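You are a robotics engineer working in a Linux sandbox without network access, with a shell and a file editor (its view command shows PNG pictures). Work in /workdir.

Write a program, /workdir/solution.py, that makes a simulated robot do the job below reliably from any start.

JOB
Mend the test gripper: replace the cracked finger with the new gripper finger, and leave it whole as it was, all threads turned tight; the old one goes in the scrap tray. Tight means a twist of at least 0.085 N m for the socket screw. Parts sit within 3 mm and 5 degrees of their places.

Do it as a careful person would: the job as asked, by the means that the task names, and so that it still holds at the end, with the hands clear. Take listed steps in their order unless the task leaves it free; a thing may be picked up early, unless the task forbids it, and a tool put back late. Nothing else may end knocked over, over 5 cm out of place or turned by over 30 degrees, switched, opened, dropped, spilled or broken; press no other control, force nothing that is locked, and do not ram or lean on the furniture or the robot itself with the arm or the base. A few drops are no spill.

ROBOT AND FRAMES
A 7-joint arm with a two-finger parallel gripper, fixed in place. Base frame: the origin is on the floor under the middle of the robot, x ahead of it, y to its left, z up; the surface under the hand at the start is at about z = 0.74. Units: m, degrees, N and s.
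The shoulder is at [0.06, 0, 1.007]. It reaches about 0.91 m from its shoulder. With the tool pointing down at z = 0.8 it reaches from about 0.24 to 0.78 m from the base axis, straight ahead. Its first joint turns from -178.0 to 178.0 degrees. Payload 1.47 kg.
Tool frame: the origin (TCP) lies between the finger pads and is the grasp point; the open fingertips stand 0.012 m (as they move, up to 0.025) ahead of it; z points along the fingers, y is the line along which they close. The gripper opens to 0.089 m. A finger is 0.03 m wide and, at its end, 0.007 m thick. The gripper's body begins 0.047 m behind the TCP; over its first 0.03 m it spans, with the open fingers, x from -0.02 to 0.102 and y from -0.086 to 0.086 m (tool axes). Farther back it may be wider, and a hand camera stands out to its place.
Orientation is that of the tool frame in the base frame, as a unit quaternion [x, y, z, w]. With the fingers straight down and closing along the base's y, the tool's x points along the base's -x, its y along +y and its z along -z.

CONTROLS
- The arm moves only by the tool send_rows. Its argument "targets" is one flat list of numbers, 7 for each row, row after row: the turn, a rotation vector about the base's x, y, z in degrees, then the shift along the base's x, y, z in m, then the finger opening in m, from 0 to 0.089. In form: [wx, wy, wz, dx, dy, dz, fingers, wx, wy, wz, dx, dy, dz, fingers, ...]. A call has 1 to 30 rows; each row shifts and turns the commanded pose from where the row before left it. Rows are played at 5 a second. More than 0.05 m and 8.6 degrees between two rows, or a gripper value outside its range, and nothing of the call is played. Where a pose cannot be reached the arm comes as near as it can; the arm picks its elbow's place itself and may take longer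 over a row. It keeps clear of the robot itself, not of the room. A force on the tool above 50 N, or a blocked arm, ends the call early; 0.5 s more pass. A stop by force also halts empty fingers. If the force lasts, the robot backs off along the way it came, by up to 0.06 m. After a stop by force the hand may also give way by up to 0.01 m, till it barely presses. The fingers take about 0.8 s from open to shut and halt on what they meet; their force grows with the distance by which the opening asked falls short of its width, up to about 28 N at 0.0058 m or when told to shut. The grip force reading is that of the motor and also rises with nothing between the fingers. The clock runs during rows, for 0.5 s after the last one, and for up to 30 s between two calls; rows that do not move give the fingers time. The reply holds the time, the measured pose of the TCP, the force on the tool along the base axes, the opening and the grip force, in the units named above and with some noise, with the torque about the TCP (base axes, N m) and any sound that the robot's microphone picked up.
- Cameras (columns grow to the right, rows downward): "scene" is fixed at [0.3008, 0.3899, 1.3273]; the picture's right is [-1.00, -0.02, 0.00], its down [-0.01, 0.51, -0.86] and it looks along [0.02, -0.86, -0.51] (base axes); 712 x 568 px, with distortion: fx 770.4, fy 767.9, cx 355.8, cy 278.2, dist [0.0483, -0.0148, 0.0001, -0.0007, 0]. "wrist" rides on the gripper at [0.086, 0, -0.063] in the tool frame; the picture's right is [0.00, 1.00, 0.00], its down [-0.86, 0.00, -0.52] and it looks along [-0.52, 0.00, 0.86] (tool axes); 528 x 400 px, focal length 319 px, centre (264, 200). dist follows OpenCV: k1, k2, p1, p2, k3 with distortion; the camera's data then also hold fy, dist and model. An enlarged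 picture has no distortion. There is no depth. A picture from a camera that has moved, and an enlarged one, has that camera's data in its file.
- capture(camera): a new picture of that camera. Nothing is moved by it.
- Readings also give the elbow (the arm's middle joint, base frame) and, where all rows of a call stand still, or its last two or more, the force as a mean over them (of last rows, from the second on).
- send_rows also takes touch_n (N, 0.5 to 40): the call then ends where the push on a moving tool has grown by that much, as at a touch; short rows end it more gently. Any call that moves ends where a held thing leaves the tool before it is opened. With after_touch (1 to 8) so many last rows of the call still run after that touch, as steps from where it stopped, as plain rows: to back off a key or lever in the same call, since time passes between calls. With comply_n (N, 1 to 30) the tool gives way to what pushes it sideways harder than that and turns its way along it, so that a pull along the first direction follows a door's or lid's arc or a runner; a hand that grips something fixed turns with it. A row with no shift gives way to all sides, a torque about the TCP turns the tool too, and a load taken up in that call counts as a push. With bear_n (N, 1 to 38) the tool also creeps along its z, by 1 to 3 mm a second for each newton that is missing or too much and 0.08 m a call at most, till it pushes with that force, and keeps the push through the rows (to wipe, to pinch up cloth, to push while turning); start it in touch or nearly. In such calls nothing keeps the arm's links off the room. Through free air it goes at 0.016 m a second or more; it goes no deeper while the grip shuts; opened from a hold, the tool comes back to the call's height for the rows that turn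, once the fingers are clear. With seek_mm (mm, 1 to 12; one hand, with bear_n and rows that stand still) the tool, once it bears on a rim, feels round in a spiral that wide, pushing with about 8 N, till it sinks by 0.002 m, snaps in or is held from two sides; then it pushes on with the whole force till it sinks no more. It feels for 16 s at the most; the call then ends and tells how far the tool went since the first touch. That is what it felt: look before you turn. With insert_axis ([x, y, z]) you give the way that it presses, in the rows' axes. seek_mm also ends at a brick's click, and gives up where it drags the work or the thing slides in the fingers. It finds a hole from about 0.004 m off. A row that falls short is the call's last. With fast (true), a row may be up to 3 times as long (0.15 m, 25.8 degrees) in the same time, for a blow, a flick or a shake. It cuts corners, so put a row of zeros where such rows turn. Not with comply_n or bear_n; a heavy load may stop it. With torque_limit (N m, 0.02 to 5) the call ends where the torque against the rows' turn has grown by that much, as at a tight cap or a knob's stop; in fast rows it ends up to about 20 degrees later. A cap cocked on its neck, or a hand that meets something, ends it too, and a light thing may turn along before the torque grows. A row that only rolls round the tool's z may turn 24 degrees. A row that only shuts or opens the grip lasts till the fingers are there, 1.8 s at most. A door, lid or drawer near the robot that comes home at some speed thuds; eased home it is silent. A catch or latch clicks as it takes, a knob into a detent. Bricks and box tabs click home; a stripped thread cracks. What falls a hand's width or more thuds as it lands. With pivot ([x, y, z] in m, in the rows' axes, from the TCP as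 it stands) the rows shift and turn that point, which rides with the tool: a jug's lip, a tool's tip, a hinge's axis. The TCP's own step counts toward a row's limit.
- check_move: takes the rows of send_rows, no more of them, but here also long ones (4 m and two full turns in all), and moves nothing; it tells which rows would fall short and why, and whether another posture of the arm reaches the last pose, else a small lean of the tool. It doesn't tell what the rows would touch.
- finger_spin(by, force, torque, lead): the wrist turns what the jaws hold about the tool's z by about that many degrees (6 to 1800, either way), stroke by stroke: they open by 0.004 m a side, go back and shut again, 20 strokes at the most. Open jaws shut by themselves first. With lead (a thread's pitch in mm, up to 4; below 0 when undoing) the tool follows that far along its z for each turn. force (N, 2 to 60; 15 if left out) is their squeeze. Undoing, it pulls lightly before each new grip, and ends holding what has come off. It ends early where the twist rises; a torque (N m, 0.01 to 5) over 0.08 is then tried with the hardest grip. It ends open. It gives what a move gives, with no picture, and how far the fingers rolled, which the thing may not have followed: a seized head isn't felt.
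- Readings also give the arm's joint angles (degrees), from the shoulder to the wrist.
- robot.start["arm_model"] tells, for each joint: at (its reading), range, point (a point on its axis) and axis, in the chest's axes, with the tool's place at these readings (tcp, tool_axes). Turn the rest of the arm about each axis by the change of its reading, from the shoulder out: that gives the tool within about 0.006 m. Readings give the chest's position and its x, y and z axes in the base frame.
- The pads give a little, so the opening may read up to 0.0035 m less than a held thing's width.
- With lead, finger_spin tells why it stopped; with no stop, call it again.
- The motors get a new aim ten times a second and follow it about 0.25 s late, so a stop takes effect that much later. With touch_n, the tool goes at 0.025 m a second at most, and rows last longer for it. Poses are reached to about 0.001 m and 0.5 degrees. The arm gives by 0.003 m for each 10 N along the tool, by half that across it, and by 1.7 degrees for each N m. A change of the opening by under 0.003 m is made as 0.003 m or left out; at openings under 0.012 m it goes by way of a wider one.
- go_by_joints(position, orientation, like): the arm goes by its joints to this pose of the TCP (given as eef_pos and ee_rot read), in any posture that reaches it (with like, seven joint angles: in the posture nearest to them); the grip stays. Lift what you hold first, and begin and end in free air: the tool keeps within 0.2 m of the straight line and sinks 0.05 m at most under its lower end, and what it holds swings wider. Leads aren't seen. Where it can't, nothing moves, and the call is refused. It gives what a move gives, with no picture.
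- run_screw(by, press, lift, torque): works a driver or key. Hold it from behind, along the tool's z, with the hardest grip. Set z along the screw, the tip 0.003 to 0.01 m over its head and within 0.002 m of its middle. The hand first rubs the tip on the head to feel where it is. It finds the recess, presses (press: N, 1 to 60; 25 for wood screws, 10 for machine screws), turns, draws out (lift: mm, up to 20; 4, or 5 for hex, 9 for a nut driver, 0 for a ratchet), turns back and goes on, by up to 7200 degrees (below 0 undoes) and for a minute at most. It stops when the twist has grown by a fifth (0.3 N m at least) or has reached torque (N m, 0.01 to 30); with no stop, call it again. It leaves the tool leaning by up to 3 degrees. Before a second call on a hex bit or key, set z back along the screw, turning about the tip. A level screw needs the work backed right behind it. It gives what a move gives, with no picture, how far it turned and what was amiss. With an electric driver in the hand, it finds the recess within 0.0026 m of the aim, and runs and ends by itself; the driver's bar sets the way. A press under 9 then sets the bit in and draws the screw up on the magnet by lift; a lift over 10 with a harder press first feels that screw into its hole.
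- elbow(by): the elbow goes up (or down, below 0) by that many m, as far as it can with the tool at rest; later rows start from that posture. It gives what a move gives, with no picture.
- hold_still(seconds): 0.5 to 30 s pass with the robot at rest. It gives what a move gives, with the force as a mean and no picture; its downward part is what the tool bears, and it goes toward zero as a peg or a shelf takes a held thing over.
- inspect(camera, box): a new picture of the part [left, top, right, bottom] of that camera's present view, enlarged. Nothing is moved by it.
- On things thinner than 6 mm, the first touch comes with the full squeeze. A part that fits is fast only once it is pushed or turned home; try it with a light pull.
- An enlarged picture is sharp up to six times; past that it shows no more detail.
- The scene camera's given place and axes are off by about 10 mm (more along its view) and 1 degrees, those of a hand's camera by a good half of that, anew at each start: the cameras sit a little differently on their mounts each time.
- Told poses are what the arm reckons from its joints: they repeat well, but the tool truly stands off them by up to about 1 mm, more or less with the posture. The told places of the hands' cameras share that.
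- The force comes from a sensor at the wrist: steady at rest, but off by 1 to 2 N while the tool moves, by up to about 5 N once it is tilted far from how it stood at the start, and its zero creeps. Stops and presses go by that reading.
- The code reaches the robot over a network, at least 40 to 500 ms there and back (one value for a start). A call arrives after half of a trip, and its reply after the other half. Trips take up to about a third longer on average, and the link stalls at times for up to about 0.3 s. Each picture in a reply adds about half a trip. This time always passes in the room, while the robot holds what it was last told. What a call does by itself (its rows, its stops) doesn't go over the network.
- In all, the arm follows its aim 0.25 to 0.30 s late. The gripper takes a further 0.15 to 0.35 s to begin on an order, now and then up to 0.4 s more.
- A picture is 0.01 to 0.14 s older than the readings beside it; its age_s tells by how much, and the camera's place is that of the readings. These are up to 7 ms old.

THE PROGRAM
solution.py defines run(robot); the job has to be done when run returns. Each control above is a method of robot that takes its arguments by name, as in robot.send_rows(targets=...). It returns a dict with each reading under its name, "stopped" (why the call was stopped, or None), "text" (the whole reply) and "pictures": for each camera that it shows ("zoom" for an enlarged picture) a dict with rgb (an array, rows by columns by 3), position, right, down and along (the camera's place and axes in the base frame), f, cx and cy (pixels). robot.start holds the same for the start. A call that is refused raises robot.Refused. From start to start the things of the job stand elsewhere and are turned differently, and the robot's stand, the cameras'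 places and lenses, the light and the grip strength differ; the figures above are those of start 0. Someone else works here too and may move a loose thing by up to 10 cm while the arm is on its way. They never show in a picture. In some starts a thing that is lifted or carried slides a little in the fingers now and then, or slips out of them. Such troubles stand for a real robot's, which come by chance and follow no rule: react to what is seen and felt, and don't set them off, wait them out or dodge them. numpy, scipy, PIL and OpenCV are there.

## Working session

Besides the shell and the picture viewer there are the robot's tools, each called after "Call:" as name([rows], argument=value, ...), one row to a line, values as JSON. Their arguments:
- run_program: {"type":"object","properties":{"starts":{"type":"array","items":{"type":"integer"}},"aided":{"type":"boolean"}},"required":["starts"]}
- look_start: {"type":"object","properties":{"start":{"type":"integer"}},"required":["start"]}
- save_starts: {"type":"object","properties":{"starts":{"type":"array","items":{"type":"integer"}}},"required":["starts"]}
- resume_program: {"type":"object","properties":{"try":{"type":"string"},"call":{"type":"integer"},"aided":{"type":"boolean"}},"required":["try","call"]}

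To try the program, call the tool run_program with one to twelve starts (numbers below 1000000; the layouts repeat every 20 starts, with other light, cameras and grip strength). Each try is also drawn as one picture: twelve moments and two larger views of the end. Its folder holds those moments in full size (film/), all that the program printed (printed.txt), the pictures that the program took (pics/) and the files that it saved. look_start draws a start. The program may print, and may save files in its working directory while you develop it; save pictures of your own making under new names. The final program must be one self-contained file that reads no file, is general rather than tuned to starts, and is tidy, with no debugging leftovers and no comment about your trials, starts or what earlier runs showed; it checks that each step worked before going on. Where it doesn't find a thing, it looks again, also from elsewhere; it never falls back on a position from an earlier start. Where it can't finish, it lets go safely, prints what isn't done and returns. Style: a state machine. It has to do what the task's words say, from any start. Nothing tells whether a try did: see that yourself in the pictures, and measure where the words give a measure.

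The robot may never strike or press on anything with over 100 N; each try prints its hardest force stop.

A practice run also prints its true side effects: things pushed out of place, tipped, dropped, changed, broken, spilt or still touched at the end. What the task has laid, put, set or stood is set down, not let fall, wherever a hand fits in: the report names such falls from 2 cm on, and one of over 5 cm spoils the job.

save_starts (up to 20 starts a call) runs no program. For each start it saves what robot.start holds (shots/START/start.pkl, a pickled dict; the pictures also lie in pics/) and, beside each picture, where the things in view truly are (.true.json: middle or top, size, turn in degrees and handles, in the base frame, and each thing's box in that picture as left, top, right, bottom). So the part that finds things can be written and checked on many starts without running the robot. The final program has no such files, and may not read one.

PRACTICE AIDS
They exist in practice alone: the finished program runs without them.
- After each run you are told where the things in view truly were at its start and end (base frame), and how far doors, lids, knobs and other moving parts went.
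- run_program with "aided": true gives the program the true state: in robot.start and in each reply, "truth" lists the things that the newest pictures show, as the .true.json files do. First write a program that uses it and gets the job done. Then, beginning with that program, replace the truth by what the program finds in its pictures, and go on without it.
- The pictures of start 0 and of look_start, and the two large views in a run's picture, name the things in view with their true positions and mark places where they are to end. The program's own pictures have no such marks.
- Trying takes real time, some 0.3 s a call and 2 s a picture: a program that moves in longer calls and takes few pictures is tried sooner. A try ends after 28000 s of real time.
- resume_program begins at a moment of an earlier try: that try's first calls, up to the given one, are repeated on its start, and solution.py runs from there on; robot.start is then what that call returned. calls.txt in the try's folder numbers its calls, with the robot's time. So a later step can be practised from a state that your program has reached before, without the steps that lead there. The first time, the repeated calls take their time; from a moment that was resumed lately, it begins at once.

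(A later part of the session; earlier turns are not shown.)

```bash
cd /workdir; cat src/h_place.py
```

```text
# ---------------------------------------------------------------- the things on the bench

# Spots round a hole at which a tip feels for it, the nearest first.
HOPS = [np.zeros(3)] + [radius * turn(UP, angle)[0] for radius, start in ((0.0016, 0), (0.0028, 30), (0.0034, 0))
                        for angle in start + np.array([0, 180, 60, 240, 120, 300])]


class Thing:
    """A thing with its looks, its pose as last known, and a word for where it is."""

    def __init__(self, name, place, shape, marks=None, fall=None, bulk=None):
        self.name, self.place, self.shape, self.marks, self.fall = name, place, shape, marks, fall
        self.bulk = bulk        # the room that it takes up, if that is less than its shape shows
        self.pose = None
        self.fell_at = None     # where to start searching for it, if that pose no longer holds
        self.ruled_out = []     # where it has seemed to be since, and was not
        self.fumbles = 0

    def lose(self, fell_at=None):
        self.place, self.fell_at, self.ruled_out = "unknown", fell_at, []

    @property
    def corners(self):
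        return np.concatenate([part.corners for part in self.shape])

    def solids(self, pose):
        return [Part(None, pose(part.corners)) for part in self.bulk or self.shape if part.walls is not None]

    def lying(self, point, yaw, roll):
        """Its pose when it lies rolled about its x axis, with its middle over a point and its foot level with that."""
        R = turn(UP, yaw) @ turn([1, 0, 0], roll)
        middle = R @ (self.corners.min(0) + self.corners.max(0)) / 2
        return Pose(point - [*middle[:2], (self.corners @ R[2]).min()], R)


def cloud(boxes):
    """Points all over the faces of the box that bounds each set of corners."""
    points = []
    for low, high in ((corners.min(0), corners.max(0)) for corners in boxes):
        grid = box(*(np.linspace(a, b, int((b - a) / 0.005) + 2) for a, b in zip(low, high)))
        points.append(grid[np.any((grid == low) | (grid == high), axis=1)])
    return np.concatenate(points)


def along_sight(eye, pose, z):
    """A pose moved along the line on which it is seen, to where it has a given z."""
    return Pose(eye + (pose.p - eye) * (z - eye[2]) / (pose.p - eye)[2], pose.R)


class Skyline:
    """How high things reach over each square millimetre of the bench, with some room round them."""

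    def __init__(self, things, room=ROOM):
        self.middle, heights = things[0].pose.p[:2], np.full((1000, 1000), BENCH, np.float32)
        solids = [thing.pose(part.corners) for thing in things for part in thing.bulk or thing.shape]
        for corners in sorted(solids, key=lambda corners: corners[:, 2].max()):
            cv2.fillConvexPoly(heights, cv2.convexHull(self.cells(corners)), float(corners[:, 2].max()))
        self.heights = cv2.dilate(heights, cv2.getStructuringElement(cv2.MORPH_ELLIPSE, (2 * round(room * 1000) + 1,) * 2))

    def cells(self, points):
        return np.int32((points[:, :2] - self.middle) * 1000 + 500.5)

    def headroom(self, points):
        columns, rows = np.clip(self.cells(points), 0, 999).T
        return float(np.min(points[:, 2] - self.heights[rows, columns]))


class Workplace:
    """What is known of the bench, with the moves and looks that all steps share."""

    def __init__(self, robot):
        self.robot = robot
        self.arm = Arm(robot)
        self.eye = Eye(robot, self.arm)
        self.gripper = Thing("the test gripper", "bench", gripper_shape(), GRIPPER_MARKS)
        self.backdrop = Thing("the backdrop", "bench", backdrop_shape(0.16))
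        self.tray = Thing("the scrap tray", "bench", tray_shape(), TRAY_MARKS, bulk=tray_bulk())
        self.block = Thing("the key's block", "bench", block_shape(), BLOCK_MARKS)
        self.key = Thing("the hex key", "block", key_shape(), fall=KEY_FALL)
        self.old = Thing("the cracked finger", "channel", finger_shape(None), fall=FINGER_FALL)
        self.new = Thing("the new finger", "bench", finger_shape("blue"), FINGER_MARKS, FINGER_FALL)
        self.screws = {x: Thing(f"the {side} screw", "seated", screw_shape(), fall=SCREW_FALL)
                       for x, side in zip(HOLES, ("front", "rear"))}
        self.things = [self.gripper, self.backdrop, self.tray, self.block, self.key, self.old, self.new,
                       *self.screws.values()]
        self.held = None        # the thing in the hand
        self.hold = None        # its pose in the tool frame
        self.gauged = False     # whether a touch has just shown where the held key's tip is
        self.earlier = [None, None]

    @property
    def frame(self):
        return self.gripper.pose

    def others(self, *but):
        return [thing for thing in self.things if thing.pose is not None and thing not in (self.held, *but)]

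    def screws_that_are(self, *places):
        return [x for x, screw in self.screws.items() if screw.place in places]

    # ---- moving

    def fitting(self, opening, *but, room=ROOM):
        """A test of whether the arm reaches some poses with the hand clear of all things but some."""
        skyline, hand = Skyline(self.others(*but), room), cloud(hand_shape(opening))
        return lambda *poses: all(skyline.headroom(pose(hand)) > -0.002 for pose in poses) and self.arm.reaches(*poses)

    def access(self, thing):
        """A sieve for grips (pose, width) on a thing: it yields those that the hand gets to, with the play it has."""
        fitting = cache(lambda opening, room: self.fitting(opening, thing, room=room))
        return lambda grips: ((pose, width, play) for play, room in ((PLAY, ROOM), (SNUG, ROOM / 2)) for pose, width in grips
                              if fitting(width + play, room)(pose, pose.shifted(0.04 * UP)))

    def route(self, goal):
        """Poses that lead to a goal: straight, or by way of an upright tool if the wrist cannot follow that."""
        start = self.arm.aim
        poses = self.arm.path(start, goal, 0.02)
        if max(start.R[2, 2], goal.R[2, 2]) > -0.97 and not self.arm.reaches(*poses[1:-1:2]):
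            ways = [start, *(Pose(pose.p, tool_down(pose.yaw)) for pose in (start, goal)), goal]
            poses = [pose for a, b in zip(ways, ways[1:]) for pose in self.arm.path(a, b, 0.02)]
        return poses

    def travel(self, goal):
        """Goes to a pose in free air, lifting the hand and what it holds over whatever is in between."""
        skyline, points = Skyline(self.others()), cloud(hand_shape(self.arm.gap))
        if self.held:
            points = np.r_[points, self.hold(cloud([part.corners for part in self.held.shape]))]
        poses = self.route(goal)
        lifts = np.array([max(0.0, HOVER - 0.001 - skyline.headroom(pose(points))) for pose in poses])
        heights = np.array([pose.p[2] for pose in poses]) + lifts
        heights = np.maximum.reduce([heights, np.r_[heights[1:], 0] * (np.r_[lifts[1:], 0] > 0),
                                     np.r_[0, heights[:-1]] * (np.r_[0, lifts[:-1]] > 0)])
        heights = np.minimum(np.maximum.accumulate(heights), np.maximum.accumulate(heights[::-1])[::-1])
        self.arm.move(*(Pose([*pose.p[:2], z], pose.R) for pose, z in zip(poses, heights)), goal)
        if not self.held:
            self.arm.raise_elbow()

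    def spread(self, opening):
        """Sets the empty hand's opening, first rising if there is no room for that."""
        lack = HOVER - Skyline(self.others()).headroom(self.arm.pose(cloud(hand_shape(opening))))
        if lack > 0.003:
            self.arm.shift(lack * UP)
        self.arm.open(opening)

    def tool_for(self, pose):
        """Where the tool has to be for the held thing to take a pose."""
        return pose * self.hold.inverse()

    def held_pose(self):
        return self.arm.pose * self.hold

    def grasp(self, thing, width):
        """Shuts the hand on a thing; the pads bring it to their middle and square it up."""
        opening = self.arm.opening
        if not self.arm.grip(width):
            thing.lose()
            self.arm.open(opening)
            raise Trouble(f"the fingers did not get hold of {thing.name}")
        hold, middle = self.arm.pose.inverse() * thing.pose, thing.corners[:, 2].max() / 2 * UP
        across = max(np.r_[hold.R.T, -hold.R.T], key=lambda axis: axis[1])
        squared = Rotation.from_rotvec(np.cross(across, [0, 1, 0])).as_matrix() @ hold.R
        self.hold = Pose(hold(middle) * [1, 0, 1] - squared @ middle, squared)
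        self.held, self.gauged, thing.place, thing.fumbles = thing, False, "hand", 0

    def take(self, thing, grip, width, play=PLAY):
        """Comes down on a thing by feel and grasps it."""
        thing.fumbles += 1
        self.spread(width + play)
        self.travel(grip.shifted(0.04 * UP))
        self.arm.settle(grip.shifted(0.02 * UP))
        if self.arm.move(grip, step=0.004, touch=4):
            if self.arm.pose.p[2] > grip.p[2] + 0.003:
                thing.lose()
                self.arm.shift(0.02 * UP)
                raise Trouble(f"the fingers met something on their way to {thing.name}")
            self.arm.shift(0.001 * UP)
        self.grasp(thing, width)

    def lift(self, height, stuck="unknown"):
        """Lifts the held thing by feel. If it does not come, it is left, and its place is named so."""
        thing = self.held
        if self.arm.shift(height * UP, step=0.005, touch=9):
            self.release(thing.pose)
            thing.place = stuck
            raise Trouble(f"{thing.name} is stuck")

    def let_go(self, pose, opening):
        """Opens the hand on the held thing, which should then have some pose."""
        thing, self.held = self.held, None
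        thing.pose = pose
        thing.lose()
        self.arm.open(opening)

    def release(self, pose):
        self.let_go(pose, self.arm.gap + SNUG)
        self.arm.shift(-0.05 * self.arm.pose.R[:, 2])

    def lay(self, pose, rest=None):
        """Lowers the held thing by feel towards a pose, and lets go."""
        self.travel(self.tool_for(pose.shifted(0.02 * UP)))
        self.arm.shift(-0.035 * UP, step=0.003, touch=3)
        self.release(rest or pose)

    def settle(self, pose):
        self.arm.settle(self.tool_for(pose), self.hold.p)

    def probe(self, pose, under):
        """Lowers the held thing towards a pose and up to `under` below it; gives the height at which it touched."""
        way = pose.p - self.held_pose().p
        self.arm.probe(way * [1, 1, 0], under - way[2])
        return self.held_pose().p[2] - BACK_OFF - pose.p[2]

    def sink(self, mouth, depth, hops):
        """Lowers the held thing's tip into a hole, feeling round if it lands beside it; tells whether it went in."""
        self.settle(mouth.shifted(HOVER * UP))
        along, landed = turn(UP, self.arm.pose.yaw), 0.0
        for hop in HOPS[:hops]:
            level = self.probe(mouth.shifted(along @ hop), depth + 0.002)
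            if level < max(-0.0025, landed - 0.006):
                return True
            landed = level
        return False

    def free_spots(self, thing, good=lambda rest: True):
        """Some free places nearby where a thing would lie `good`, each as (point, heading, roll)."""
        def free(rest):
            ground = rest(body) * [1, 1, 0] + (BENCH + 0.001) * UP
            return self.frame.local(ground)[:, 0].min() > BENCH_EDGE and skyline.headroom(ground) > 0 and good(rest)

        skyline, fall = Skyline(self.others(thing)), thing.fall
        body = cloud([np.r_[thing.corners - fall.margin, thing.corners + fall.margin]])
        near = self.arm.pose.p if thing.place in ("hand", "slipped") else thing.pose.p
        points = [self.frame(x, y, 0) for x in np.arange(-0.17, 0.11, 0.03) for y in np.arange(-0.23, 0.2, 0.03)]
        spots = product(sorted(points, key=lambda point: np.linalg.norm(point - near)),
                        self.frame.yaw + np.arange(-180, 180, 30), {rest for _, rest in fall.layings})
        return list(islice((spot for spot in spots if free(thing.lying(*spot))), 100))

    def laying(self, thing, hold, width, spots):
        """A thing's poses when let go and at rest, on the first of some spots where a hold allows that, or None."""
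        fits, hand = self.fitting(width + SNUG, thing), np.concatenate(hand_shape(width))
        for roll, rest_roll in thing.fall.layings:
            if (thing.lying(0.004 * UP, 0, roll) * hold.inverse())(hand)[:, 2].min() > 0:
                for point, yaw, _ in (spot for spot in spots if spot[2] == rest_roll):
                    pose = thing.lying(point, yaw, roll)
                    if fits(*(pose.shifted(z * UP) * hold.inverse() for z in (0.004, 0.04))):
                        return pose, thing.lying(point, yaw, rest_roll)
        return None

    # ---- looking

    def look(self, at=None, width=None):
        """A view in which the held thing counts as part of the hand."""
        view = self.eye.look(at, width)
        if self.held:
            view.screens += self.held.solids(self.held_pose())
        return view

    def overview(self):
        """Two views of the whole work area."""
        if not self.held:
            self.spread(OPEN)
        views = []
        for side, earlier in zip((0.03, -0.14), self.earlier):
            self.travel(Pose(self.frame(-0.05, side, 0.31), tool_down(self.frame.yaw, 28)))
            views.append(self.look())
            views[-1].earlier = earlier
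        return views

    def glance(self):
        """Looks over the bench, to find again what has been moved and to tell later what has changed."""
        self.earlier = [None, None]
        self.earlier = views = self.overview()
        for thing in (self.tray, self.block, self.new):
            if thing.place == "bench" and self.fit_flat(views, thing.shape, thing.pose, 0.003)[1] < 0.55:
                self.find(thing, views)

    def beside(self, points):
        """Which points lie off the test gripper's plate."""
        return np.any(np.abs(self.frame.local(points)[..., :2] - [0.014, 0.034]) > [0.12, 0.08], axis=-1)

    def find(self, thing, views):
        """Searches views for a thing that stands on the bench."""
        with_key = thing is self.block and self.key.place == "block"
        rough, score = search(views, thing.marks + STOWED_KEY_MARKS * with_key, self.frame.p, 0.32, 0.0025, 360, self.beside)
        if score < 0.5:
            raise Trouble(f"{thing.name} is not to be seen")
        ways = [rough, Pose.flat(rough.p, rough.yaw + 180)] if thing is self.block and not with_key else [rough]
        thing.pose, _ = max((self.fit_flat(views, thing.shape, way, 0.005) for way in ways), key=lambda fit: fit[1])
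        if with_key:
            self.key.pose = self.key_at_rest()
            self.backdrop.shape = backdrop_shape(max(0.16, self.frame.local(thing.pose.p)[0] + 0.06))

    def key_at_rest(self):
        yaw = self.frame.yaw + wrap(self.block.pose.yaw + 90 - self.frame.yaw, 180)
        return Pose.flat(self.block.pose(KEY_HOLE, 0, KEY_REST), yaw)

    @staticmethod
    def fit_flat(views, shape, guess, reach):
        return fit_shape(views, shape, lambda x: guess.nudged([0, 0, x[0], x[1], x[2], 0]), 3, reach)

    def confirm(self, thing, middle, width, measure=True):
        """Looks at a thing from close by. If it is not where it was, it is searched for and the step starts anew."""
        pose, share = self.fit_flat([self.look(thing.pose(middle), width)], thing.shape, thing.pose, 0.004)
        if share < (0.55 if measure else 0.3):
            self.find(thing, self.overview())
            raise Trouble(f"{thing.name} was not where it had been")
        if measure:
            thing.pose = pose

    def view_from(self, side, point, width):
        """A close view of a point, from the left (+1) or the right (-1)."""
        angles = ((60, 0), (40, 0), (70, 20), (40, 20), (20, 0), (20, 30), (10, 45), (-10, 0))
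        stances = (holding(point, (0.01, 0, distance), self.arm.bearing(point) + side * yaw, pitch)
                   for distance in (0.13, 0.19) for yaw, pitch in angles)
        self.travel(sure(first(stances, self.fitting(OPEN))))
        return self.look(point, width)

    def spot(self, thing):
        """Searches the bench for a fallen thing, first near where it was lost; gives poses that it may have there."""
        def allowed(points):
            apart = [np.linalg.norm(points[..., :2] - point[:2], axis=-1) > 0.012 for point in barred]
            in_tray = np.all(np.abs(self.tray.pose.local(points)[..., :2]) < (0.085, 0.06), axis=-1)
            return np.all(apart + [~in_tray | (thing is self.old)], axis=0)

        views, fall = self.overview(), thing.fall
        if thing.marks and not thing.ruled_out:
            upright, score = search(views, thing.marks, self.frame.p, 0.32, 0.0025, 360, self.beside)
            if score > 0.6:
                return [upright]
        barred = thing.ruled_out + [self.frame(x, 0, 0) for x in HOLES if fall is SCREW_FALL]
        barred += [self.new.pose(x, 0, 0) for x in self.screws_that_are("new finger")]
        for radius in (0.09, 0.3):
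            finds = [(*search(views, ringed(fall.colour, fall.half, 0.007, z), thing.fell_at, radius, 0.0025, 180, allowed), z)
                     for z in np.arange(0.006, 0.13 if thing is self.key else 0.065, 0.008)]
            patch, score, z = max(finds, key=lambda find: find[1])
            if score > 0.55:
                turns = [patch.R @ turn(UP, yaw) @ turn([0, 1, 0], tilt) @ turn([1, 0, 0], roll)
                         for yaw, tilt, roll in product(fall.yaws, fall.tilts, fall.rolls)]
                poses = [Pose(patch.p + z * UP - R @ fall.middle, R) for R in turns]
                return [pose for pose in poses if pose(thing.corners)[:, 2].min() > BENCH - 0.02]
        thing.lose()
        raise Trouble(f"{thing.name} is not to be seen")

    def locate(self, thing):
        """Measures a thing in whatever pose: where it should be, or else wherever it shows on the bench."""
        fall, fallen = thing.fall, thing.fell_at is not None
        starts = self.spot(thing) if fallen else [thing.pose]
        point = starts[0](fall.middle)
        self.spread(OPEN)
        views = [self.view_from(side, point, fall.span) for side in sorted((1, -1), key=lambda side: side * self.arm.wrist)]
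        for view, other in product(views, self.others(thing)):
            view.screens += other.solids(other.pose)
        parts = [Part(part.look or "steel", part.corners) for part in thing.shape]
        pose, share = fit_freely(views, parts, starts, 6 if fallen or fall is not SCREW_FALL else 0)
        if share < 0.6:
            if fallen:
                thing.ruled_out.append(point)
            else:
                thing.lose(point)
            raise Trouble(f"{thing.name} is not where it seemed to be")
        thing.pose = pose

    # ---- measuring the key, and what the hand holds

    def fit_held(self, views, starts, stiffness, reach):
        """Fits the held thing from some holds on. It can slide along the pads: x and z, weighed by their stiffness."""
        prior = np.array([0.5, 0.02, 0.5, stiffness[0], 0.5, stiffness[1]])
        places = [lambda x, start=start: self.arm.pose.nudged(x) * start for start in starts]
        pose, share = fit_best(views, self.held.shape, places, 6, reach, lambda x: prior * x)
        if share < 0.4:
            raise Trouble(f"{self.held.name} cannot be made out in the hand")
        return self.arm.pose.inverse() * pose

    def slid(self, slides):
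        """The hold after each of some slides (x, z, turn)."""
        return [Pose([x, 0, z], turn([0, 1, 0], angle)) * self.hold for x, z, angle in slides]

    def see_held_key(self):
        """Measures the held key against a plain background: first its handle, then the end of its dark shaft."""
        view, hold = self.eye.look(), self.hold
        down = -self.arm.pose.R[2]
        edge = hold(0, 0, KEY_LENGTH - 0.0078) + 0.0268 * hold.R[:, 0] * np.sign(hold.R[0, 0])
        slides = np.arange(-0.015, 0.035, 0.0001)
        slide = slides[run_end(cue(view.sample(self.arm.pose(edge + slides[None, :, None] * down)), "red")[0] - 0.5)]
        hold = hold.shifted(slide * down * (abs(slide) > 0.002))
        handle = Pose(hold(0, 0, KEY_LENGTH), np.eye(3))
        holds = [handle * Pose(np.zeros(3), turn([0, 1, 0], a)) * handle.inverse() * hold for a in np.arange(-20, 20, 0.1)]
        tips = np.array([hold.p for hold in holds]) + np.array([[[0, y, 0]] for y in (0, -0.006, 0.006)])
        dark = cue(view.sample(self.arm.pose(tips)), "dark")
        shaft = np.clip(dark[0] - dark[1:].max(0), 0, 0.4)
        hold = holds[40 + np.correlate(shaft, np.repeat([1, -1], 40)).argmax()]
        self.hold = self.fit_held([view, self.eye.look(self.arm.pose(hold.p), 0.05)], [hold], (2, 2), 0.002)

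    def see_standing_key(self, tip, sunk):
        """Measures how the key stands whose tip is sunk into something at a known point."""
        def fit(leans):
            places = [lambda x, lean=lean: upright.nudged([*(x[:2] + lean), x[2], 0, 0, x[3]]) for lean in leans]
            return fit_best(views, shape, places, 4, 0.004, lambda x: 2 * x[3:])

        views, upright = [self.eye.look()], Pose.flat(tip, self.key.pose.yaw)
        shape = self.key.shape + [Part(None, prism(0.006, (-0.002, sunk + 0.004), 8))]
        pose, share = fit([(0, 0)])
        if share < 0.7:
            pose, share = fit(product(np.linspace(-0.3, 0.3, 11), repeat=2))
        if share < 0.45:
            self.key.lose(tip)
            raise Trouble("the key does not stand where it was left")
        self.key.pose = Pose(tip, pose.R)
        return self.key.pose

    def gauge_key(self, yaw):
        """Finds the held key's tip by a look, and by a touch on the finger between the screws."""
        skyline, disc = Skyline(self.others()), prism(0.012, [0.001], 8)
        grounds = [self.frame(x, y, 0) for y in (-0.068, -0.09) for x in (0, 0.025, -0.025, 0.05, -0.05, 0.075)]
        ground = first(grounds, lambda point: skyline.headroom(point + disc) > 0)
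        sight = self.tool_for(Pose.flat(np.zeros(3), yaw))(self.eye.mount.p)
        self.travel(self.tool_for(Pose.flat((grounds[0] if ground is None else ground) + sight * 0.068 / sight[2], yaw)))
        self.see_held_key()
        spot = Pose.flat(self.frame(0, 0, CHANNEL + TANG), yaw)
        self.travel(self.tool_for(spot.shifted((HEAD + FREE + HOVER) * UP)))
        self.arm.shift(-(HEAD + FREE + 2 * HOVER) * UP, step=0.003, touch=3)
        tip = self.held_pose()
        slide = tip.p[2] - spot.p[2]
        tip = tip.shifted(-slide * UP) if slide > 0.0025 else along_sight(self.eye.pose.p, tip, spot.p[2])
        self.hold = self.arm.pose.inverse() * tip
```

```bash
cd /workdir; cat src/h_zgrips.py src/i_key.py src/e_shapes.py
```

```text
# ---------------------------------------------------------------- ways of holding things

KEY_GRIP = Pose([0, 0, KEY_LENGTH], np.diag([1.0, -1.0, -1.0]))    # the usual hold: tool frame in the key's frame
SCREW_GRIPS = dict(zip(HOLES, (-0.003, 0.002)))     # where along the pads each screw is held, clear of its neighbours
ANY_PITCH = (0, 20, 45, -20)


def standing(pose, degrees):
    return pose.R[2, 2] > np.cos(np.radians(degrees))


def levelled(rod):
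    """The pose of a screw or the key, rolled about its own axis so that its x axis is level."""
    x = np.cross(rod.R[:, 2], UP) + 0.01 * rod.R[:, 0]
    return Pose(rod.p, np.column_stack([unit(x), np.cross(rod.R[:, 2], unit(x)), rod.R[:, 2]]))


def key_grip(key, flip=0, pitch=0):
    """The tool's pose for holding the key by its handle."""
    return key * KEY_GRIP * Pose(np.zeros(3), turn(UP, flip) @ turn([0, 1, 0], pitch))


def handle_grips(key, yaw):
    """All such poses, the upright ones first, and of those the one that heads nearest to yaw."""
    flips = sorted((0, 180), key=lambda flip: abs(wrap(key.yaw + flip - yaw)))
    return [key_grip(key, flip, pitch) for pitch in (0, 10, 15, 20, 25, -10) for flip in flips]


def finger_grip(finger, x=-0.041, flip=0, pitch=0):
    """The tool's pose for holding a finger by its sides."""
    tips = finger(x, 0, 0.01) + (PAD * abs(np.sin(np.radians(pitch))) - 0.006) * UP
    return holding(tips, (0, 0, FINGERTIP), finger.yaw + flip, pitch)


def screw_grip(finger, x):
    """The tool's pose for holding a screw that stands free in a finger's hole."""
    return holding(finger(x, 0, TANG + 0.0012), (SCREW_GRIPS[x], 0, FINGERTIP), finger.yaw)


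def pinches(points, yaws, width, inset, pitches=ANY_PITCH):
    """Grips (pose, width) on some points, `inset` from the pads' edges. Pitched pads use their lower corner."""
    return [(holding(point, (x, 0, FINGERTIP - inset), yaw + flip, pitch), width) for pitch in pitches
            for x in ((0, inset - PAD, PAD - inset) if pitch == 0 else [np.sign(pitch) * (inset - PAD)])
            for point, yaw, flip in product(points, yaws, (0, 180))]


def finger_grips(finger):
    spots = (-0.041, -0.01, 0.012) if abs(finger.R[2, 2]) > 0.7 else (-0.041, -0.055, -0.03)
    return [(finger_grip(finger, x, flip, pitch), FINGER_WIDTH) for pitch, x, flip in product((0, 15, 30), spots, (0, 180))]


def raising_key_grips(key):
    """Grips with which the key can be stood up."""
    if standing(key, 45):
        return [(pose, HANDLE_WIDTH) for pose in handle_grips(key, 0)]
    return pinches([key(0, 0, 0.054)], [key.yaw + 90], SHAFT_WIDTH, 0.005, (45, 55, 35))


def moving_key_grips(key):
    """Grips with which the key can at least be moved: on its shaft, and along and across its handle."""
    shaft = [key(0, 0, z) for z in (0.05, 0.058, 0.04, 0.03, 0.02, 0.01, 0.004)]
    ends = [key(x, 0, KEY_LENGTH) for x in (-0.024, 0.024)]
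    return (pinches(shaft, [key.yaw + 90], SHAFT_WIDTH, 0.005)
            + pinches([key(0, 0, KEY_LENGTH)], [key.yaw + 90], HANDLE_LENGTH, 0.008)
            + pinches(ends, [key.yaw], HANDLE_HEIGHT, 0.006, [0])[:4] * int(abs(key.R[2, 2]) < 0.4))


def raising_screw_grips(screw):
    """Grips with which a screw can be stood up."""
    head = screw(0, 0, SCREW_LENGTH - HEAD / 4)
    if standing(screw, 20):
        return pinches([head], range(0, 180, 15), HEAD_WIDTH, 0.005, [0])[:24]
    return pinches([head], [screw.yaw + 90], HEAD_WIDTH, 0.004, (65, 60))


def moving_screw_grips(screw):
    """Grips with which a screw can at least be moved: across it, or from end to end."""
    if abs(screw.R[2, 2]) > 0.9:
        return pinches([screw(0, 0, 0.005)], range(0, 180, 30), SHANK_WIDTH, 0.005)
    return (pinches([screw(0, 0, SCREW_LENGTH - HEAD / 2)], [screw.yaw + 90], HEAD_WIDTH, 0.004)
            + pinches([screw(0, 0, SCREW_LENGTH / 2)], [screw.yaw], SCREW_LENGTH, 0.0035, (0, 15, -15)))

# ---------------------------------------------------------------- working the screws with the key

UNDO, DO_UP = 1, -1     # senses of turning, anticlockwise from above


class Driver:
    """Turns a screw stroke by stroke. Between strokes the key stands in the socket while the hand swings back."""

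    def __init__(self, work, screw, sense):
        self.work, self.arm, self.screw, self.sense = work, work.arm, screw, sense
        self.top = screw.pose(0, 0, SCREW_LENGTH)
        self.turned = 0.0

    def socket(self):
        """Where the key's tip should be by now."""
        top = np.clip(self.top[2] + self.sense * self.turned / 360 * PITCH, SEAT, SEAT + FREE)
        return np.array([*self.top[:2], top - SOCKET])

    def key_yaw(self, offset):
        """The key's heading when the tool heads some degrees off straight out."""
        return self.arm.bearing(self.top) + offset - self.work.hold.yaw

    def offsets(self):
        """The ends of the longest run of tool headings at which the key can stand upright on the screw."""
        fits, runs = self.work.fitting(HANDLE_WIDTH), [[]]
        for offset in range(-150, 151, 15):
            if fits(self.work.tool_for(Pose.flat(self.top, self.key_yaw(offset)))):
                runs[-1].append(offset)
            else:
                runs.append([])
        run = max(runs, key=len)
        if len(run) < 6:
            raise Trouble("there is no room to turn the key")
        return run[0], run[-1]

    def aim(self, yaw):
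        """Brings the tip over the screw, and measures the head from there."""
        work = self.work
        work.travel(work.tool_for(Pose.flat(self.top + HOVER * UP, yaw)))
        guess = Pose(self.top - SCREW_LENGTH * UP, np.eye(3))
        screw, share = fit_shape([work.look(self.top, 0.04)], screw_shape()[:1], lambda d: guess.shifted([*d, 0]), 2, 0.002)
        if share > 0.6:
            self.top = screw(0, 0, SCREW_LENGTH)

    def swing(self, degrees):
        """Turns the key about its tip while pressing it down; tells whether the twist rose."""
        pivot = self.work.held_pose().p - self.arm.pose.p
        return self.arm.twist(degrees, 7.5, bear_n=4, insert_axis=[0, 0, -1], pivot=pivot.tolist(), torque_limit=0.12)

    def feel(self, low, high):
        """Presses the key on and turns it to and fro, until it has sunk in and drives; gives how deep it is."""
        def room(way):
            return min(high + self.arm.wrist if way > 0 else -self.arm.wrist - low, self.arm.wrist_room(way))

        self.arm.play([(np.zeros(3), np.zeros(3))] * 4, bear_n=4, insert_axis=[0, 0, -1])
        way, depth = DO_UP if room(DO_UP) > 75 else UNDO, 0.0
        for _ in range(6):
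            way, sunk = way if room(way) > 30 else -way, depth > 0.0027
            stiff = self.swing(way * min(40 if sunk else 75, room(way)))
            depth = self.top[2] - self.work.held_pose().p[2]
            if stiff or sunk or not 0.0006 < depth < 0.0054:
                break
        return depth

    def enter(self):
        """Sets the key into the socket."""
        work, (low, high) = self.work, self.offsets()
        yaw = self.key_yaw(np.clip(-self.arm.wrist, low, high))
        if not work.gauged:
            work.gauge_key(yaw)
        work.gauged = False
        self.aim(yaw)
        for hop in HOPS[:7]:
            work.settle(Pose.flat(self.top + 0.7 * hop + 0.008 * UP, work.held_pose().yaw))
            depth = self.feel(low, high)
            if 0.0027 < depth < 0.0054:
                return
            self.arm.shift(0.012 * UP)
            if not -0.001 < depth < 0.0027:
                break
        raise Trouble(f"the key did not go into {self.screw.name}")

    def let_go(self):
        """Leaves the key standing and raises the hand clear of it."""
        self.work.let_go(self.work.held_pose(), OPEN)
        self.arm.move(Pose(self.socket() + (KEY_LENGTH + 0.03) * UP, tool_down(self.arm.pose.yaw)))

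    def regrip(self, skew):
        """Takes hold of the handle as far back as the wrist goes; the closing jaws may turn it by up to `skew`."""
        work, arm, sense = self.work, self.arm, self.sense
        self.let_go()

        def swing_back():
            room = arm.wrist_room(-sense)
            ahead = (sense * (arm.pose.yaw - work.key.pose.yaw) - room) % 180
            back = room if ahead <= skew else room - (180 - ahead)
            if abs(back) > 3:
                arm.twist(-sense * back, 24)

        swing_back()
        key = work.see_standing_key(self.socket(), SOCKET)
        leaning = not standing(key, 3.5)
        skew = 4 if leaning else skew
        swing_back()
        upright = Pose.flat(self.socket(), key.yaw + wrap(arm.pose.yaw - key.yaw, 180))
        if leaning:
            grip = key_grip(key, wrap(arm.pose.yaw - upright.yaw))
            arm.move(grip.nudged([0, 0, 0, 0, 0, -0.03]), grip, step=0.01)
            work.grasp(work.key, HANDLE_WIDTH)
            arm.move(work.tool_for(upright), step=0.004)
        else:
            arm.move(Pose(self.socket() + KEY_LENGTH * UP, tool_down(arm.pose.yaw)), step=0.015)
            work.key.pose = upright.nudged([0, -key.R[2, 0], 0, 0, 0, 0])
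            work.grasp(work.key, HANDLE_WIDTH)
        self.turned += sense * wrap(upright.yaw - key.yaw)

    def stroke(self, degrees, per_row, limit):
        """Turns by so much at most, as far as the wrist goes; tells whether the twist rose by `limit` before."""
        wrist, degrees = self.arm.wrist, min(degrees, self.arm.wrist_room(self.sense))
        stiff = self.arm.twist(self.sense * degrees, per_row, bear_n=3, torque_limit=limit)
        self.turned += abs(self.arm.wrist - wrist) * self.arm.gearing
        self.screw.pose = Pose(self.socket() + (SOCKET - SCREW_LENGTH) * UP, self.screw.pose.R)
        return stiff

    def undo(self):
        """Runs the screw out. A free screw would not hold the key up, so the last stroke begins well before that."""
        needed = max(400, (SEAT + FREE - self.top[2]) / PITCH * 360 + 50)
        while self.turned < needed:
            self.regrip(26)
            room = self.arm.wrist_room(UNDO)
            if self.stroke(max(20, room - 180) if 0 < needed - self.turned - room < 180 else room, 24, 0.6):
                raise Trouble(f"{self.screw.name} does not turn")

    def do_up(self):
        """Runs the screw in, more gently near its seat, and then pulls it tight."""
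        brisk = (self.top[2] - SEAT) / PITCH * 360 - 450
        while self.turned < brisk + 1800:
            early = self.turned < brisk
            self.regrip(26 if early else 4)
            if self.stroke(360, 24 if early else 12, 0.12):
                for _ in range(8):
                    if abs(self.arm.torque[2]) < TIGHT and self.arm.wrist_room(self.sense) > 0:
                        self.arm.twist(self.sense * 4, 4)
                if abs(self.arm.torque[2]) >= TIGHT:
                    self.arm.twist(-self.sense * 6, 6)
                    return
        raise Trouble(f"{self.screw.name} does not come tight")

    def withdraw(self):
        self.arm.shift(0.015 * UP, step=0.005)
        self.work.gauged = True

# ---------------------------------------------------------------- the things' shapes

def key_shape():
    """The T-handled key: origin at its tip, z up the shaft, x along the handle."""
    shaft = np.r_[prism(0.0028, (0.0006, KEY_LENGTH), 6, start=30), prism(0.0023, [0], 6, start=30)]
    neck = np.r_[prism(0.007, [KEY_LENGTH - 0.008], 12), prism(0.0045, [KEY_LENGTH - 0.021], 12)]
    handle = rounded_box((HANDLE_LENGTH / 2, HANDLE_WIDTH / 2, HANDLE_HEIGHT / 2), 0.004, KEY_LENGTH)
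    return [Part("red", handle), Part("dark", shaft), Part(None, neck)]


def screw_shape(x=0.0, z=0.0):
    """A screw, head and shank: its tip stands at (x, 0, z)."""
    top = z + SCREW_LENGTH
    shank = np.r_[prism(SHANK_WIDTH / 2, (z + 0.0006, top - HEAD), at=(x, 0)), prism(0.0024, [z], at=(x, 0))]
    head = np.r_[prism(HEAD_WIDTH / 2, (top - HEAD + 0.0005, top - 0.0006), at=(x, 0)),
                 prism(HEAD_WIDTH / 2 - 0.0005, (top - HEAD, top), at=(x, 0))]
    return [Part("dark", head), Part("steel", shank)]


def finger_shape(pad_look, screws=(), hang=0.0):
    """A gripper finger: origin on its foot between the holes, x towards the tang's end, the pad on the +y side."""
    plan = [(-0.027, -0.0098), (-0.040, -0.0098), (-0.0993, 0.0045), (-0.0993, 0.0098), (-0.027, 0.0098)]
    parts = [Part(None, box((-0.027, 0.025), (-0.01, 0.01), (0, TANG))),
             Part(None, [(x, y, z) for x, y in plan for z in (0, 0.02)]),
             Part("steel", box((-0.027, 0.0248), (-0.0098, 0.0098), [TANG])),
             Part("steel", box([0.025], (-0.0098, 0.0098), (0.0003, TANG))),
             Part("steel", [(x, y, 0.02) for x, y in plan]),
             Part(pad_look, box((-0.098, -0.060), (0.0098, 0.0148), (0.001, 0.019)))]
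    for x in HOLES:
        parts += screw_shape(x, -hang) if x in screws else [Part("steel", prism(0.0034, [TANG], at=(x, 0)))]
    return parts


def block_shape():
    """The key's block: origin on the bench under its middle, x towards the key's hole."""
    holes = [Part("dark", prism(0.0035, [BLOCK_TOP], at=(x, 0))) for x in (KEY_HOLE, -0.010, -0.036)]
    return holes + [Part(look, box((-0.052, 0.052), (-0.024, 0.024), z))
                    for look, z in (("red", (0, BLOCK_TOP)), ("steel", [BLOCK_TOP]))]


def tray_shape():
    corners = [prism(radius, [z], 12, at=(x, y)) for radius, z in ((0.005, 0), (0.007, 0.027))
               for x in (-0.067, 0.067) for y in (-0.042, 0.042)]
    return [Part("red", np.concatenate(corners))]


def tray_bulk():
    """The tray's floor and its four walls."""
    walls = [box(side * np.array([0.070, 0.074]), (-0.049, 0.049), (0, 0.027)) for side in (1, -1)]
    walls += [box((-0.074, 0.074), side * np.array([0.045, 0.049]), (0, 0.027)) for side in (1, -1)]
    return [Part(None, corners) for corners in walls + [box((-0.074, 0.074), (-0.049, 0.049), (0, 0.003))]]


def gripper_shape():
    """The test gripper without the finger: origin on the bench between the screws, x towards its black body."""
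    solids = [box((-0.106, 0.134), (-0.046, 0.114), (0, 0.005)),
              box((0.030, 0.075), (-0.021, 0.089), (0, 0.052)),
              box((0.075, 0.125), (-0.002, 0.070), (0, 0.067)),
              box((-0.100, 0.030), (0.056, 0.080), (0.028, 0.048)),
              box((-0.025, 0.030), (-0.013, 0.013), (0, 0.028)),
              box((-0.003, 0.030), (-0.022, 0.092), (0, 0.014)),
              box((-0.091, -0.079), (-0.014, 0.082), (0, 0.028))]
    solids += [prism(0.005, (0, 0.014), 8, at) for at in product((-0.096, 0.124), (-0.036, 0.104))]
    return [Part("steel", box((-0.106, 0.134), (-0.046, 0.114), [0.006]))] + [Part(None, corners) for corners in solids]


def backdrop_shape(front):
    """The room that is left to the leaflet, which leans back from `front` on, and to the wall beside the bench."""
    leaflet = [box((front + 0.03 * i, 0.45), (-0.3, 0.3), (0, 0.06 + 0.065 * i)) for i in range(4)]
    return [Part(None, corners) for corners in leaflet + [box((-0.4, 0.4), (-0.45, -0.345), (0, 0.25))]]


def hand_shape(gap):
    """The robot's hand in the tool frame, as boxes: three for each finger, then the body and the camera."""
    tip, boxes = np.interp(gap, [0.035, 0.05, 0.07, OPEN], [FINGERTIP, 0.0235, 0.019, 0.012]), []
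    for side in (-1, 1):
        boxes += [box((-0.0155, 0.0155), side * (gap / 2 + np.array([0, 0.007])), (tip - 0.045, tip)),
                  box((-0.013, 0.013), side * (gap / 2 + np.array([0.005, 0.016])), (tip - 0.06, tip - 0.012)),
                  box((-0.016, 0.016), side * np.array([gap / 2, max(0.06, gap / 2 + 0.042)]), (-0.07, tip - 0.05))]
    return boxes + [box((-0.026, 0.026), (-0.052, 0.052), (-0.14, -0.047)),
                    box((0.03, 0.104), (-0.02, 0.02), (-0.1, -0.047)),
                    box((-0.06, 0.04), (-0.045, 0.045), (-0.14, -0.085))]


def ringed(colour, half, gap, z):
    """Marks for a rectangle of one colour with none of it round about."""
    (x, y), near, far = half, gap, gap + 0.01
    sides = [((-x - far, -x - near), (-y, y)), ((x + near, x + far), (-y, y)),
             ((-x, x), (-y - far, -y - near)), ((-x, x), (y + near, y + far))]
    return [(colour, 3, (-x, x), (-y, y), z)] + [(colour, -0.5, xs, ys, z) for xs, ys in sides]


GRIPPER_MARKS = [("bench", -2, (-0.104, 0.132), (-0.044, 0.112), 0.006),
                 ("bench", 0.7, (-0.135, -0.112), (-0.044, 0.112), 0.0),
                 ("bench", 0.7, (-0.104, 0.132), (0.120, 0.145), 0.0),
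                 ("bench", 0.7, (-0.104, 0.132), (-0.075, -0.052), 0.0),
                 ("dark", 1.5, (0.032, 0.073), (-0.019, 0.087), 0.052),
                 ("dark", 1, (-0.060, 0.030), (0.061, 0.077), 0.048),
                 ("dark", -0.5, (0.089, 0.103), (0.0, 0.068), 0.066),
                 ("blue", 0.5, (-0.097, -0.062), (0.054, 0.060), 0.048),
                 ("red", 1, (-0.090, 0.048), (0.160, 0.248), 0.015)]
FINGER_MARKS = [("blue", 2, (-0.097, -0.061), (0.010, 0.015), 0.018),
                ("bench", -1, (-0.026, 0.024), (-0.008, 0.008), 0.010),
                ("bench", -1, (-0.065, -0.028), (-0.004, 0.008), 0.020),
                ("bench", 0.5, (-0.100, 0.025), (-0.026, -0.014), 0.010),
                ("bench", 0.5, (-0.055, 0.025), (0.014, 0.026), 0.010),
                ("bench", 0.3, (0.029, 0.040), (-0.010, 0.010), 0.010)]
BLOCK_MARKS = ringed("cream", (0.050, 0.022), 0.008, BLOCK_TOP)
STOWED_KEY_MARKS = [("red", 1.5, (KEY_HOLE - 0.006, KEY_HOLE + 0.006), (-0.024, 0.024), KEY_REST + KEY_LENGTH)]
TRAY_MARKS = ringed("red", (0.072, 0.047), 0.008, 0.028)

# How a fallen thing is searched for: the colour and half size of the patch that it makes, the point of it that is
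# in the middle of that patch, the headings, tilts and rolls that it may have there, and how wide a view it needs.
# And how it is laid anew: pairs of its roll when let go and at rest, and the free margin that it needs.
Fall = namedtuple("Fall", "colour half middle yaws tilts rolls span layings margin")
KEY_FALL = Fall("red", (0.024, 0.007), (0, 0, KEY_LENGTH), [0], (0, -20, 20, -45, 45), range(0, 360, 12), 0.24,
                [(side * roll, side * 90) for roll in (90, 115, 140, 65, 50) for side in (1, -1)], 0.01)
SCREW_FALL = Fall("changed", (0.005, 0.005), (0, 0, 0.014), range(0, 360, 20), [0], (0, 50, 82, 180), 0.06,
                  [(side * roll, side * 82) for roll in (82, 105, 130, 60) for side in (1, -1)], 0.022)
FINGER_FALL = Fall("changed", (0.055, 0.008), (-0.035, 0, 0.009), (0, 180), (0, -14, 14), (0, 90, 180, 270), 0.2,
                   [(0, 0), (43, 0), (-43, 0), (90, 90), (-90, -90), (133, 90), (-133, -90), (180, 180)], 0.01)
```

```bash
cd /workdir; W=200 python3 dev/lg.py 017_start4 341 397 | cut -c1-220; grep -n "" runs/017_start4/notes.txt | sed -n 1,400p | awk -F'[][ ]' '{ if ($2>=325 && $2<=410) print }' | cut -c1-200 | head -80
```

```text
341 fetch_stray t599.8 r1  p[296.1, -516.0, 892.3] y-126 F[-0.3, 0.4, -0.2] T[-0.04, -0.04, 0.01] g20.4 
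342 fetch_stray t603.4 r15  p[252.5, -501.7, 810.3] y-31 F[-0.5, 0.3, -0.5] T[-0.03, -0.07, 0.01] g20.4 
343 fetch_stray t604.5 r2  p[253.3, -501.2, 790.4] y-31 F[-0.3, 0.1, 0.1] T[-0.01, -0.04, 0.01] g20.4 
344 fetch_stray t606.5 r6 touc=4 p[252.8, -501.6, 774.1] y-31 F[0.0, 0.4, 0.5] T[-0.01, -0.02, 0.03] g20.4 stopped in row 6: the force on the tool changed by as much as was asked; the commanded pose now lies on the row's
345 fetch_stray t607.6 r2  p[253.5, -501.5, 793.8] y-31 F[-0.1, 0.1, -0.3] T[0.0, -0.01, 0.01] g20.4 
346 check_thing t608.5 r1  p[253.6, -501.5, 811.1] y-31 F[-0.2, -0.1, -0.4] T[0.03, -0.04, 0.01] g20.4 
347 check_thing t610.4 r1  p[253.5, -501.4, 811.2] y-31 F[-0.4, 0.2, -0.2] T[-0.02, -0.06, 0.01] g88.8 
348 check_thing t612.4 r7  p[279.2, -521.4, 886.0] y-6 F[-0.2, 0.3, -0.3] T[-0.03, -0.03, 0.01] g88.8 
350 check_thing t616.9 r18  p[294.9, -515.2, 885.6] y-126 F[-0.3, 0.1, -0.3] T[-0.01, -0.03, 0.01] g88.8 
352 fetch_stray t648.7 r1  p[294.8, -515.2, 885.6] y-126 F[-0.4, 0.1, -0.3] T[0.0, -0.06, 0.02] g20.4 
353 fetch_stray t652.2 r14  p[260.6, -505.7, 811.2] y149 F[0.0, 0.2, -0.1] T[-0.03, 0.0, 0.02] g20.4 
354 fetch_stray t653.3 r0 by=0.3 p[261.0, -505.8, 811.5] y149 F[-0.2, 0.1, -0.1] T[0.0, -0.03, 0.01] g20.4 out of reach, approached as far as the arm can: row 1
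355 fetch_stray t654.4 r2  p[259.2, -505.7, 790.4] y149 F[0.0, 0.0, 0.2] T[0.0, -0.01, 0.02] g20.4 
356 fetch_stray t655.3 r1  p[260.1, -504.9, 791.1] y149 F[0.0, 0.1, -0.2] T[-0.01, -0.01, 0.01] g20.4 
357 fetch_stray t656.2 r1  p[260.0, -505.0, 791.0] y149 F[-0.2, -0.1, -0.1] T[0.02, -0.04, 0.02] g20.4 
358 fetch_stray t658.3 r6 touc=4 p[260.0, -506.3, 774.2] y149 F[-0.4, -0.1, 0.4] T[0.03, -0.07, 0.01] g20.4 stopped in row 6: the force on the tool changed by as much as was asked; the commanded pose now lies on the row'
359 fetch_stray t659.4 r2  p[259.8, -505.4, 793.8] y149 F[0.2, 0.2, -0.2] T[-0.02, 0.02, 0.01] g20.4 
360 check_thing t660.3 r1  p[259.8, -505.2, 811.5] y149 F[-0.3, 0.1, -0.2] T[0.0, -0.03, 0.01] g20.4 
361 check_thing t661.9 r1  p[259.6, -505.5, 811.5] y149 F[-0.3, 0.0, -0.2] T[0.02, -0.04, 0.01] g88.8 
362 check_thing t665.4 r14  p[295.9, -514.9, 885.7] y-126 F[-0.3, 0.2, -0.1] T[-0.03, -0.05, 0.02] g88.8 
364 check_thing t669.9 r18  p[279.7, -521.9, 885.5] y-6 F[-0.3, 0.2, 0.0] T[-0.01, -0.05, 0.02] g88.8 
366 fetch_stray t701.8 r1  p[279.8, -521.9, 885.5] y-6 F[-0.2, 0.1, -0.1] T[0.0, -0.03, 0.02] g19.6 
367 fetch_stray t703.6 r6  p[261.6, -506.0, 809.4] y-31 F[-0.4, 0.0, -0.3] T[0.01, -0.05, 0.01] g19.6 
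368 fetch_stray t704.7 r2  p[262.0, -506.1, 789.4] y-31 F[-0.3, 0.3, -0.3] T[-0.04, -0.04, 0.01] g19.6 
369 fetch_stray t706.7 r6 touc=4 p[261.6, -506.6, 774.1] y-31 F[-0.4, 0.5, 0.4] T[0.0, -0.05, 0.03] g19.6 stopped in row 6: the force on the tool changed by as much as was asked; the commanded pose now lies on the row's 
370 fetch_stray t708.0 r2  p[261.6, -506.5, 794.3] y-31 F[-0.4, 0.0, -0.2] T[0.0, -0.06, 0.02] g19.6 
371 check_thing t708.8 r1  p[261.3, -505.6, 810.9] y-31 F[0.1, 0.3, -0.9] T[-0.02, 0.01, 0.02] g19.6 
372 check_thing t710.9 r1  p[261.8, -506.3, 810.9] y-31 F[-0.3, 0.0, -0.3] T[0.01, -0.04, 0.01] g88.8 
373 check_thing t712.8 r6  p[280.6, -521.9, 885.9] y-6 F[-0.4, 0.0, -0.3] T[0.0, -0.07, 0.01] g88.8 
375 check_thing t717.4 r19  p[295.9, -515.3, 885.7] y-127 F[-0.2, 0.4, -0.1] T[-0.05, -0.03, 0.02] g88.8 
377 fetch_stray t749.3 r1  p[295.6, -515.3, 885.7] y-127 F[-0.5, 0.1, -0.2] T[-0.02, -0.09, 0.02] g20.0 
378 fetch_stray t752.8 r14  p[243.8, -496.2, 809.4] y149 F[-0.2, 0.3, -0.2] T[-0.04, -0.03, 0.02] g20.0 
379 fetch_stray t753.7 r1  p[243.7, -496.1, 790.7] y149 F[-0.5, -0.2, -0.1] T[0.01, -0.06, 0.01] g20.0 
380 fetch_stray t754.6 r1  p[245.2, -495.3, 790.4] y149 F[-0.3, 0.1, 0.0] T[-0.02, -0.05, 0.02] g20.0 
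381 fetch_stray t755.6 r1  p[244.3, -496.7, 789.9] y149 F[-0.3, 0.3, -0.1] T[-0.05, -0.05, 0.02] g20.0 
382 fetch_stray t756.5 r1  p[244.3, -496.6, 789.9] y149 F[-0.4, 0.3, -0.1] T[-0.05, -0.07, 0.02] g20.0 
383 fetch_stray t758.5 r6 touc=4 p[244.0, -496.1, 774.2] y149 F[-0.3, 0.0, 0.4] T[0.0, -0.03, 0.01] g20.0 stopped in row 6: the force on the tool changed by as much as was asked; the commanded pose now lies on the row's 
384 fetch_stray t759.6 r2  p[244.2, -496.0, 794.0] y149 F[-0.3, 0.4, -0.2] T[-0.05, -0.06, 0.02] g20.0 
385 check_thing t760.4 r1  p[243.9, -495.4, 810.7] y149 F[-0.2, 0.4, -0.1] T[-0.06, -0.03, 0.01] g20.0 
386 check_thing t762.1 r1  p[243.9, -495.7, 811.0] y149 F[-0.5, 0.3, -0.1] T[-0.04, -0.07, 0.02] g88.4 
387 check_thing t765.6 r14  p[295.8, -515.2, 885.8] y-126 F[-0.3, 0.4, -0.2] T[-0.06, -0.05, 0.02] g88.4 
389 check_thing t770.1 r18  p[280.2, -521.6, 885.7] y-7 F[-0.3, 0.4, -0.3] T[-0.06, -0.04, 0.02] g88.4 
391 fetch_stray t802.1 r1  p[280.3, -521.5, 885.8] y-7 F[-0.3, 0.5, -0.4] T[-0.07, -0.05, 0.02] g19.6 
392 fetch_stray t808.8 r30  p[218.1, -479.9, 804.3] y149 F[-0.3, 0.2, -0.4] T[-0.03, -0.05, 0.02] g19.6 
393 fetch_stray t809.7 r1  p[219.4, -480.5, 785.8] y149 F[-0.5, 0.3, 0.0] T[-0.04, -0.07, 0.02] g19.6 
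394 fetch_stray t810.5 r1  p[219.2, -480.2, 785.9] y149 F[-0.4, 0.3, -0.2] T[-0.06, -0.06, 0.02] g19.6 
395 fetch_stray t811.4 r1  p[219.2, -480.3, 785.9] y149 F[-0.3, 0.2, -0.3] T[-0.03, -0.05, 0.02] g19.6 
396 fetch_stray t813.3 r6 touc=4 p[218.7, -480.8, 766.7] y149 F[-0.4, 0.2, -0.1] T[-0.01, -0.06, 0.02] g19.6 
397 fetch_stray t814.5 r1  p[218.7, -480.7, 766.6] y149 F[-0.5, 0.4, 0.1] T[-0.02, -0.07, 0.03] g5.2 
115:[328 t545]    heard: thud
116:[328 t545] !! Dropped it slipped out of the fingers q0.00 s0.96
117:[328 t545] CHECK_THING
118:[334 t554]    spot the hex key [-1.1, -50.6, 22.0] y107 n99
119:[340 t568]    locate the hex key mid [-42.2, -60.7, 10.1] true [-42.6, -60.1, 10.0] tilt 82 up [0.28, 0.95, 0.14] y106.2 q0.95
120:[340 t568]    key_place astray
121:[340 t568] FETCH_STRAY
122:[345 t608] !! Trouble the fingers met something on their way to the hex key q0.95 s0.65
123:[345 t608] CHECK_THING
124:[351 t617]    locate the hex key mid [-42.1, -60.8, 10.0] true [-42.6, -60.1, 10.0] tilt 82 up [-0.26, -0.96, 0.13] y-73.8 q0.98
125:[351 t617]    key_place astray
126:[351 t617] FETCH_STRAY
127:[359 t659] !! Trouble the fingers met something on their way to the hex key q0.98 s0.65
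128:[359 t659] CHECK_THING
129:[365 t670]    locate the hex key mid [-42.1, -60.5, 9.5] true [-42.6, -60.1, 10.0] tilt 82 up [-0.22, -0.97, 0.14] y-74.0 q0.98
130:[365 t670]    key_place astray
131:[365 t670] FETCH_STRAY
132:[370 t708] !! Trouble the fingers met something on their way to the hex key q0.98 s0.65
133:[370 t708] CHECK_THING
134:[376 t717]    locate the hex key mid [-42.1, -60.8, 10.1] true [-42.6, -60.1, 10.0] tilt 82 up [-0.27, -0.96, 0.13] y-73.9 q0.97
135:[376 t717]    key_place astray
136:[376 t717] FETCH_STRAY
137:[384 t760] !! Trouble the fingers met something on their way to the hex key q0.97 s0.65
138:[384 t760] CHECK_THING
139:[390 t770]    locate the hex key mid [-42.3, -60.8, 9.8] true [-42.6, -60.1, 10.0] tilt 82 up [-0.26, -0.96, 0.13] y-73.9 q0.98
140:[390 t770]    key_place astray
141:[390 t770] FETCH_STRAY
142:[397 t814]    take the hex key hold [9.7, 0.0, 23.3] [-56.8, -0.0] pitch 0 true centre [-40.7, 0.7, 16.6]
143:[399 t818] !! Dropped it slipped out of the fingers q0.98 s0.65
144:[399 t818] CHECK_THING
145:[405 t830]    spot the hex key [-24.5, -81.2, 6.0] y97 n89
146:[410 t843]    locate the hex key mid [-65.4, -86.2, 7.7] true [-65.9, -86.3, 8.0] tilt 90 up [0.0, 1.0, 0.01] y96.7 q0.99
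147:[410 t843]    key_place astray
148:[410 t843] FETCH_STRAY
```

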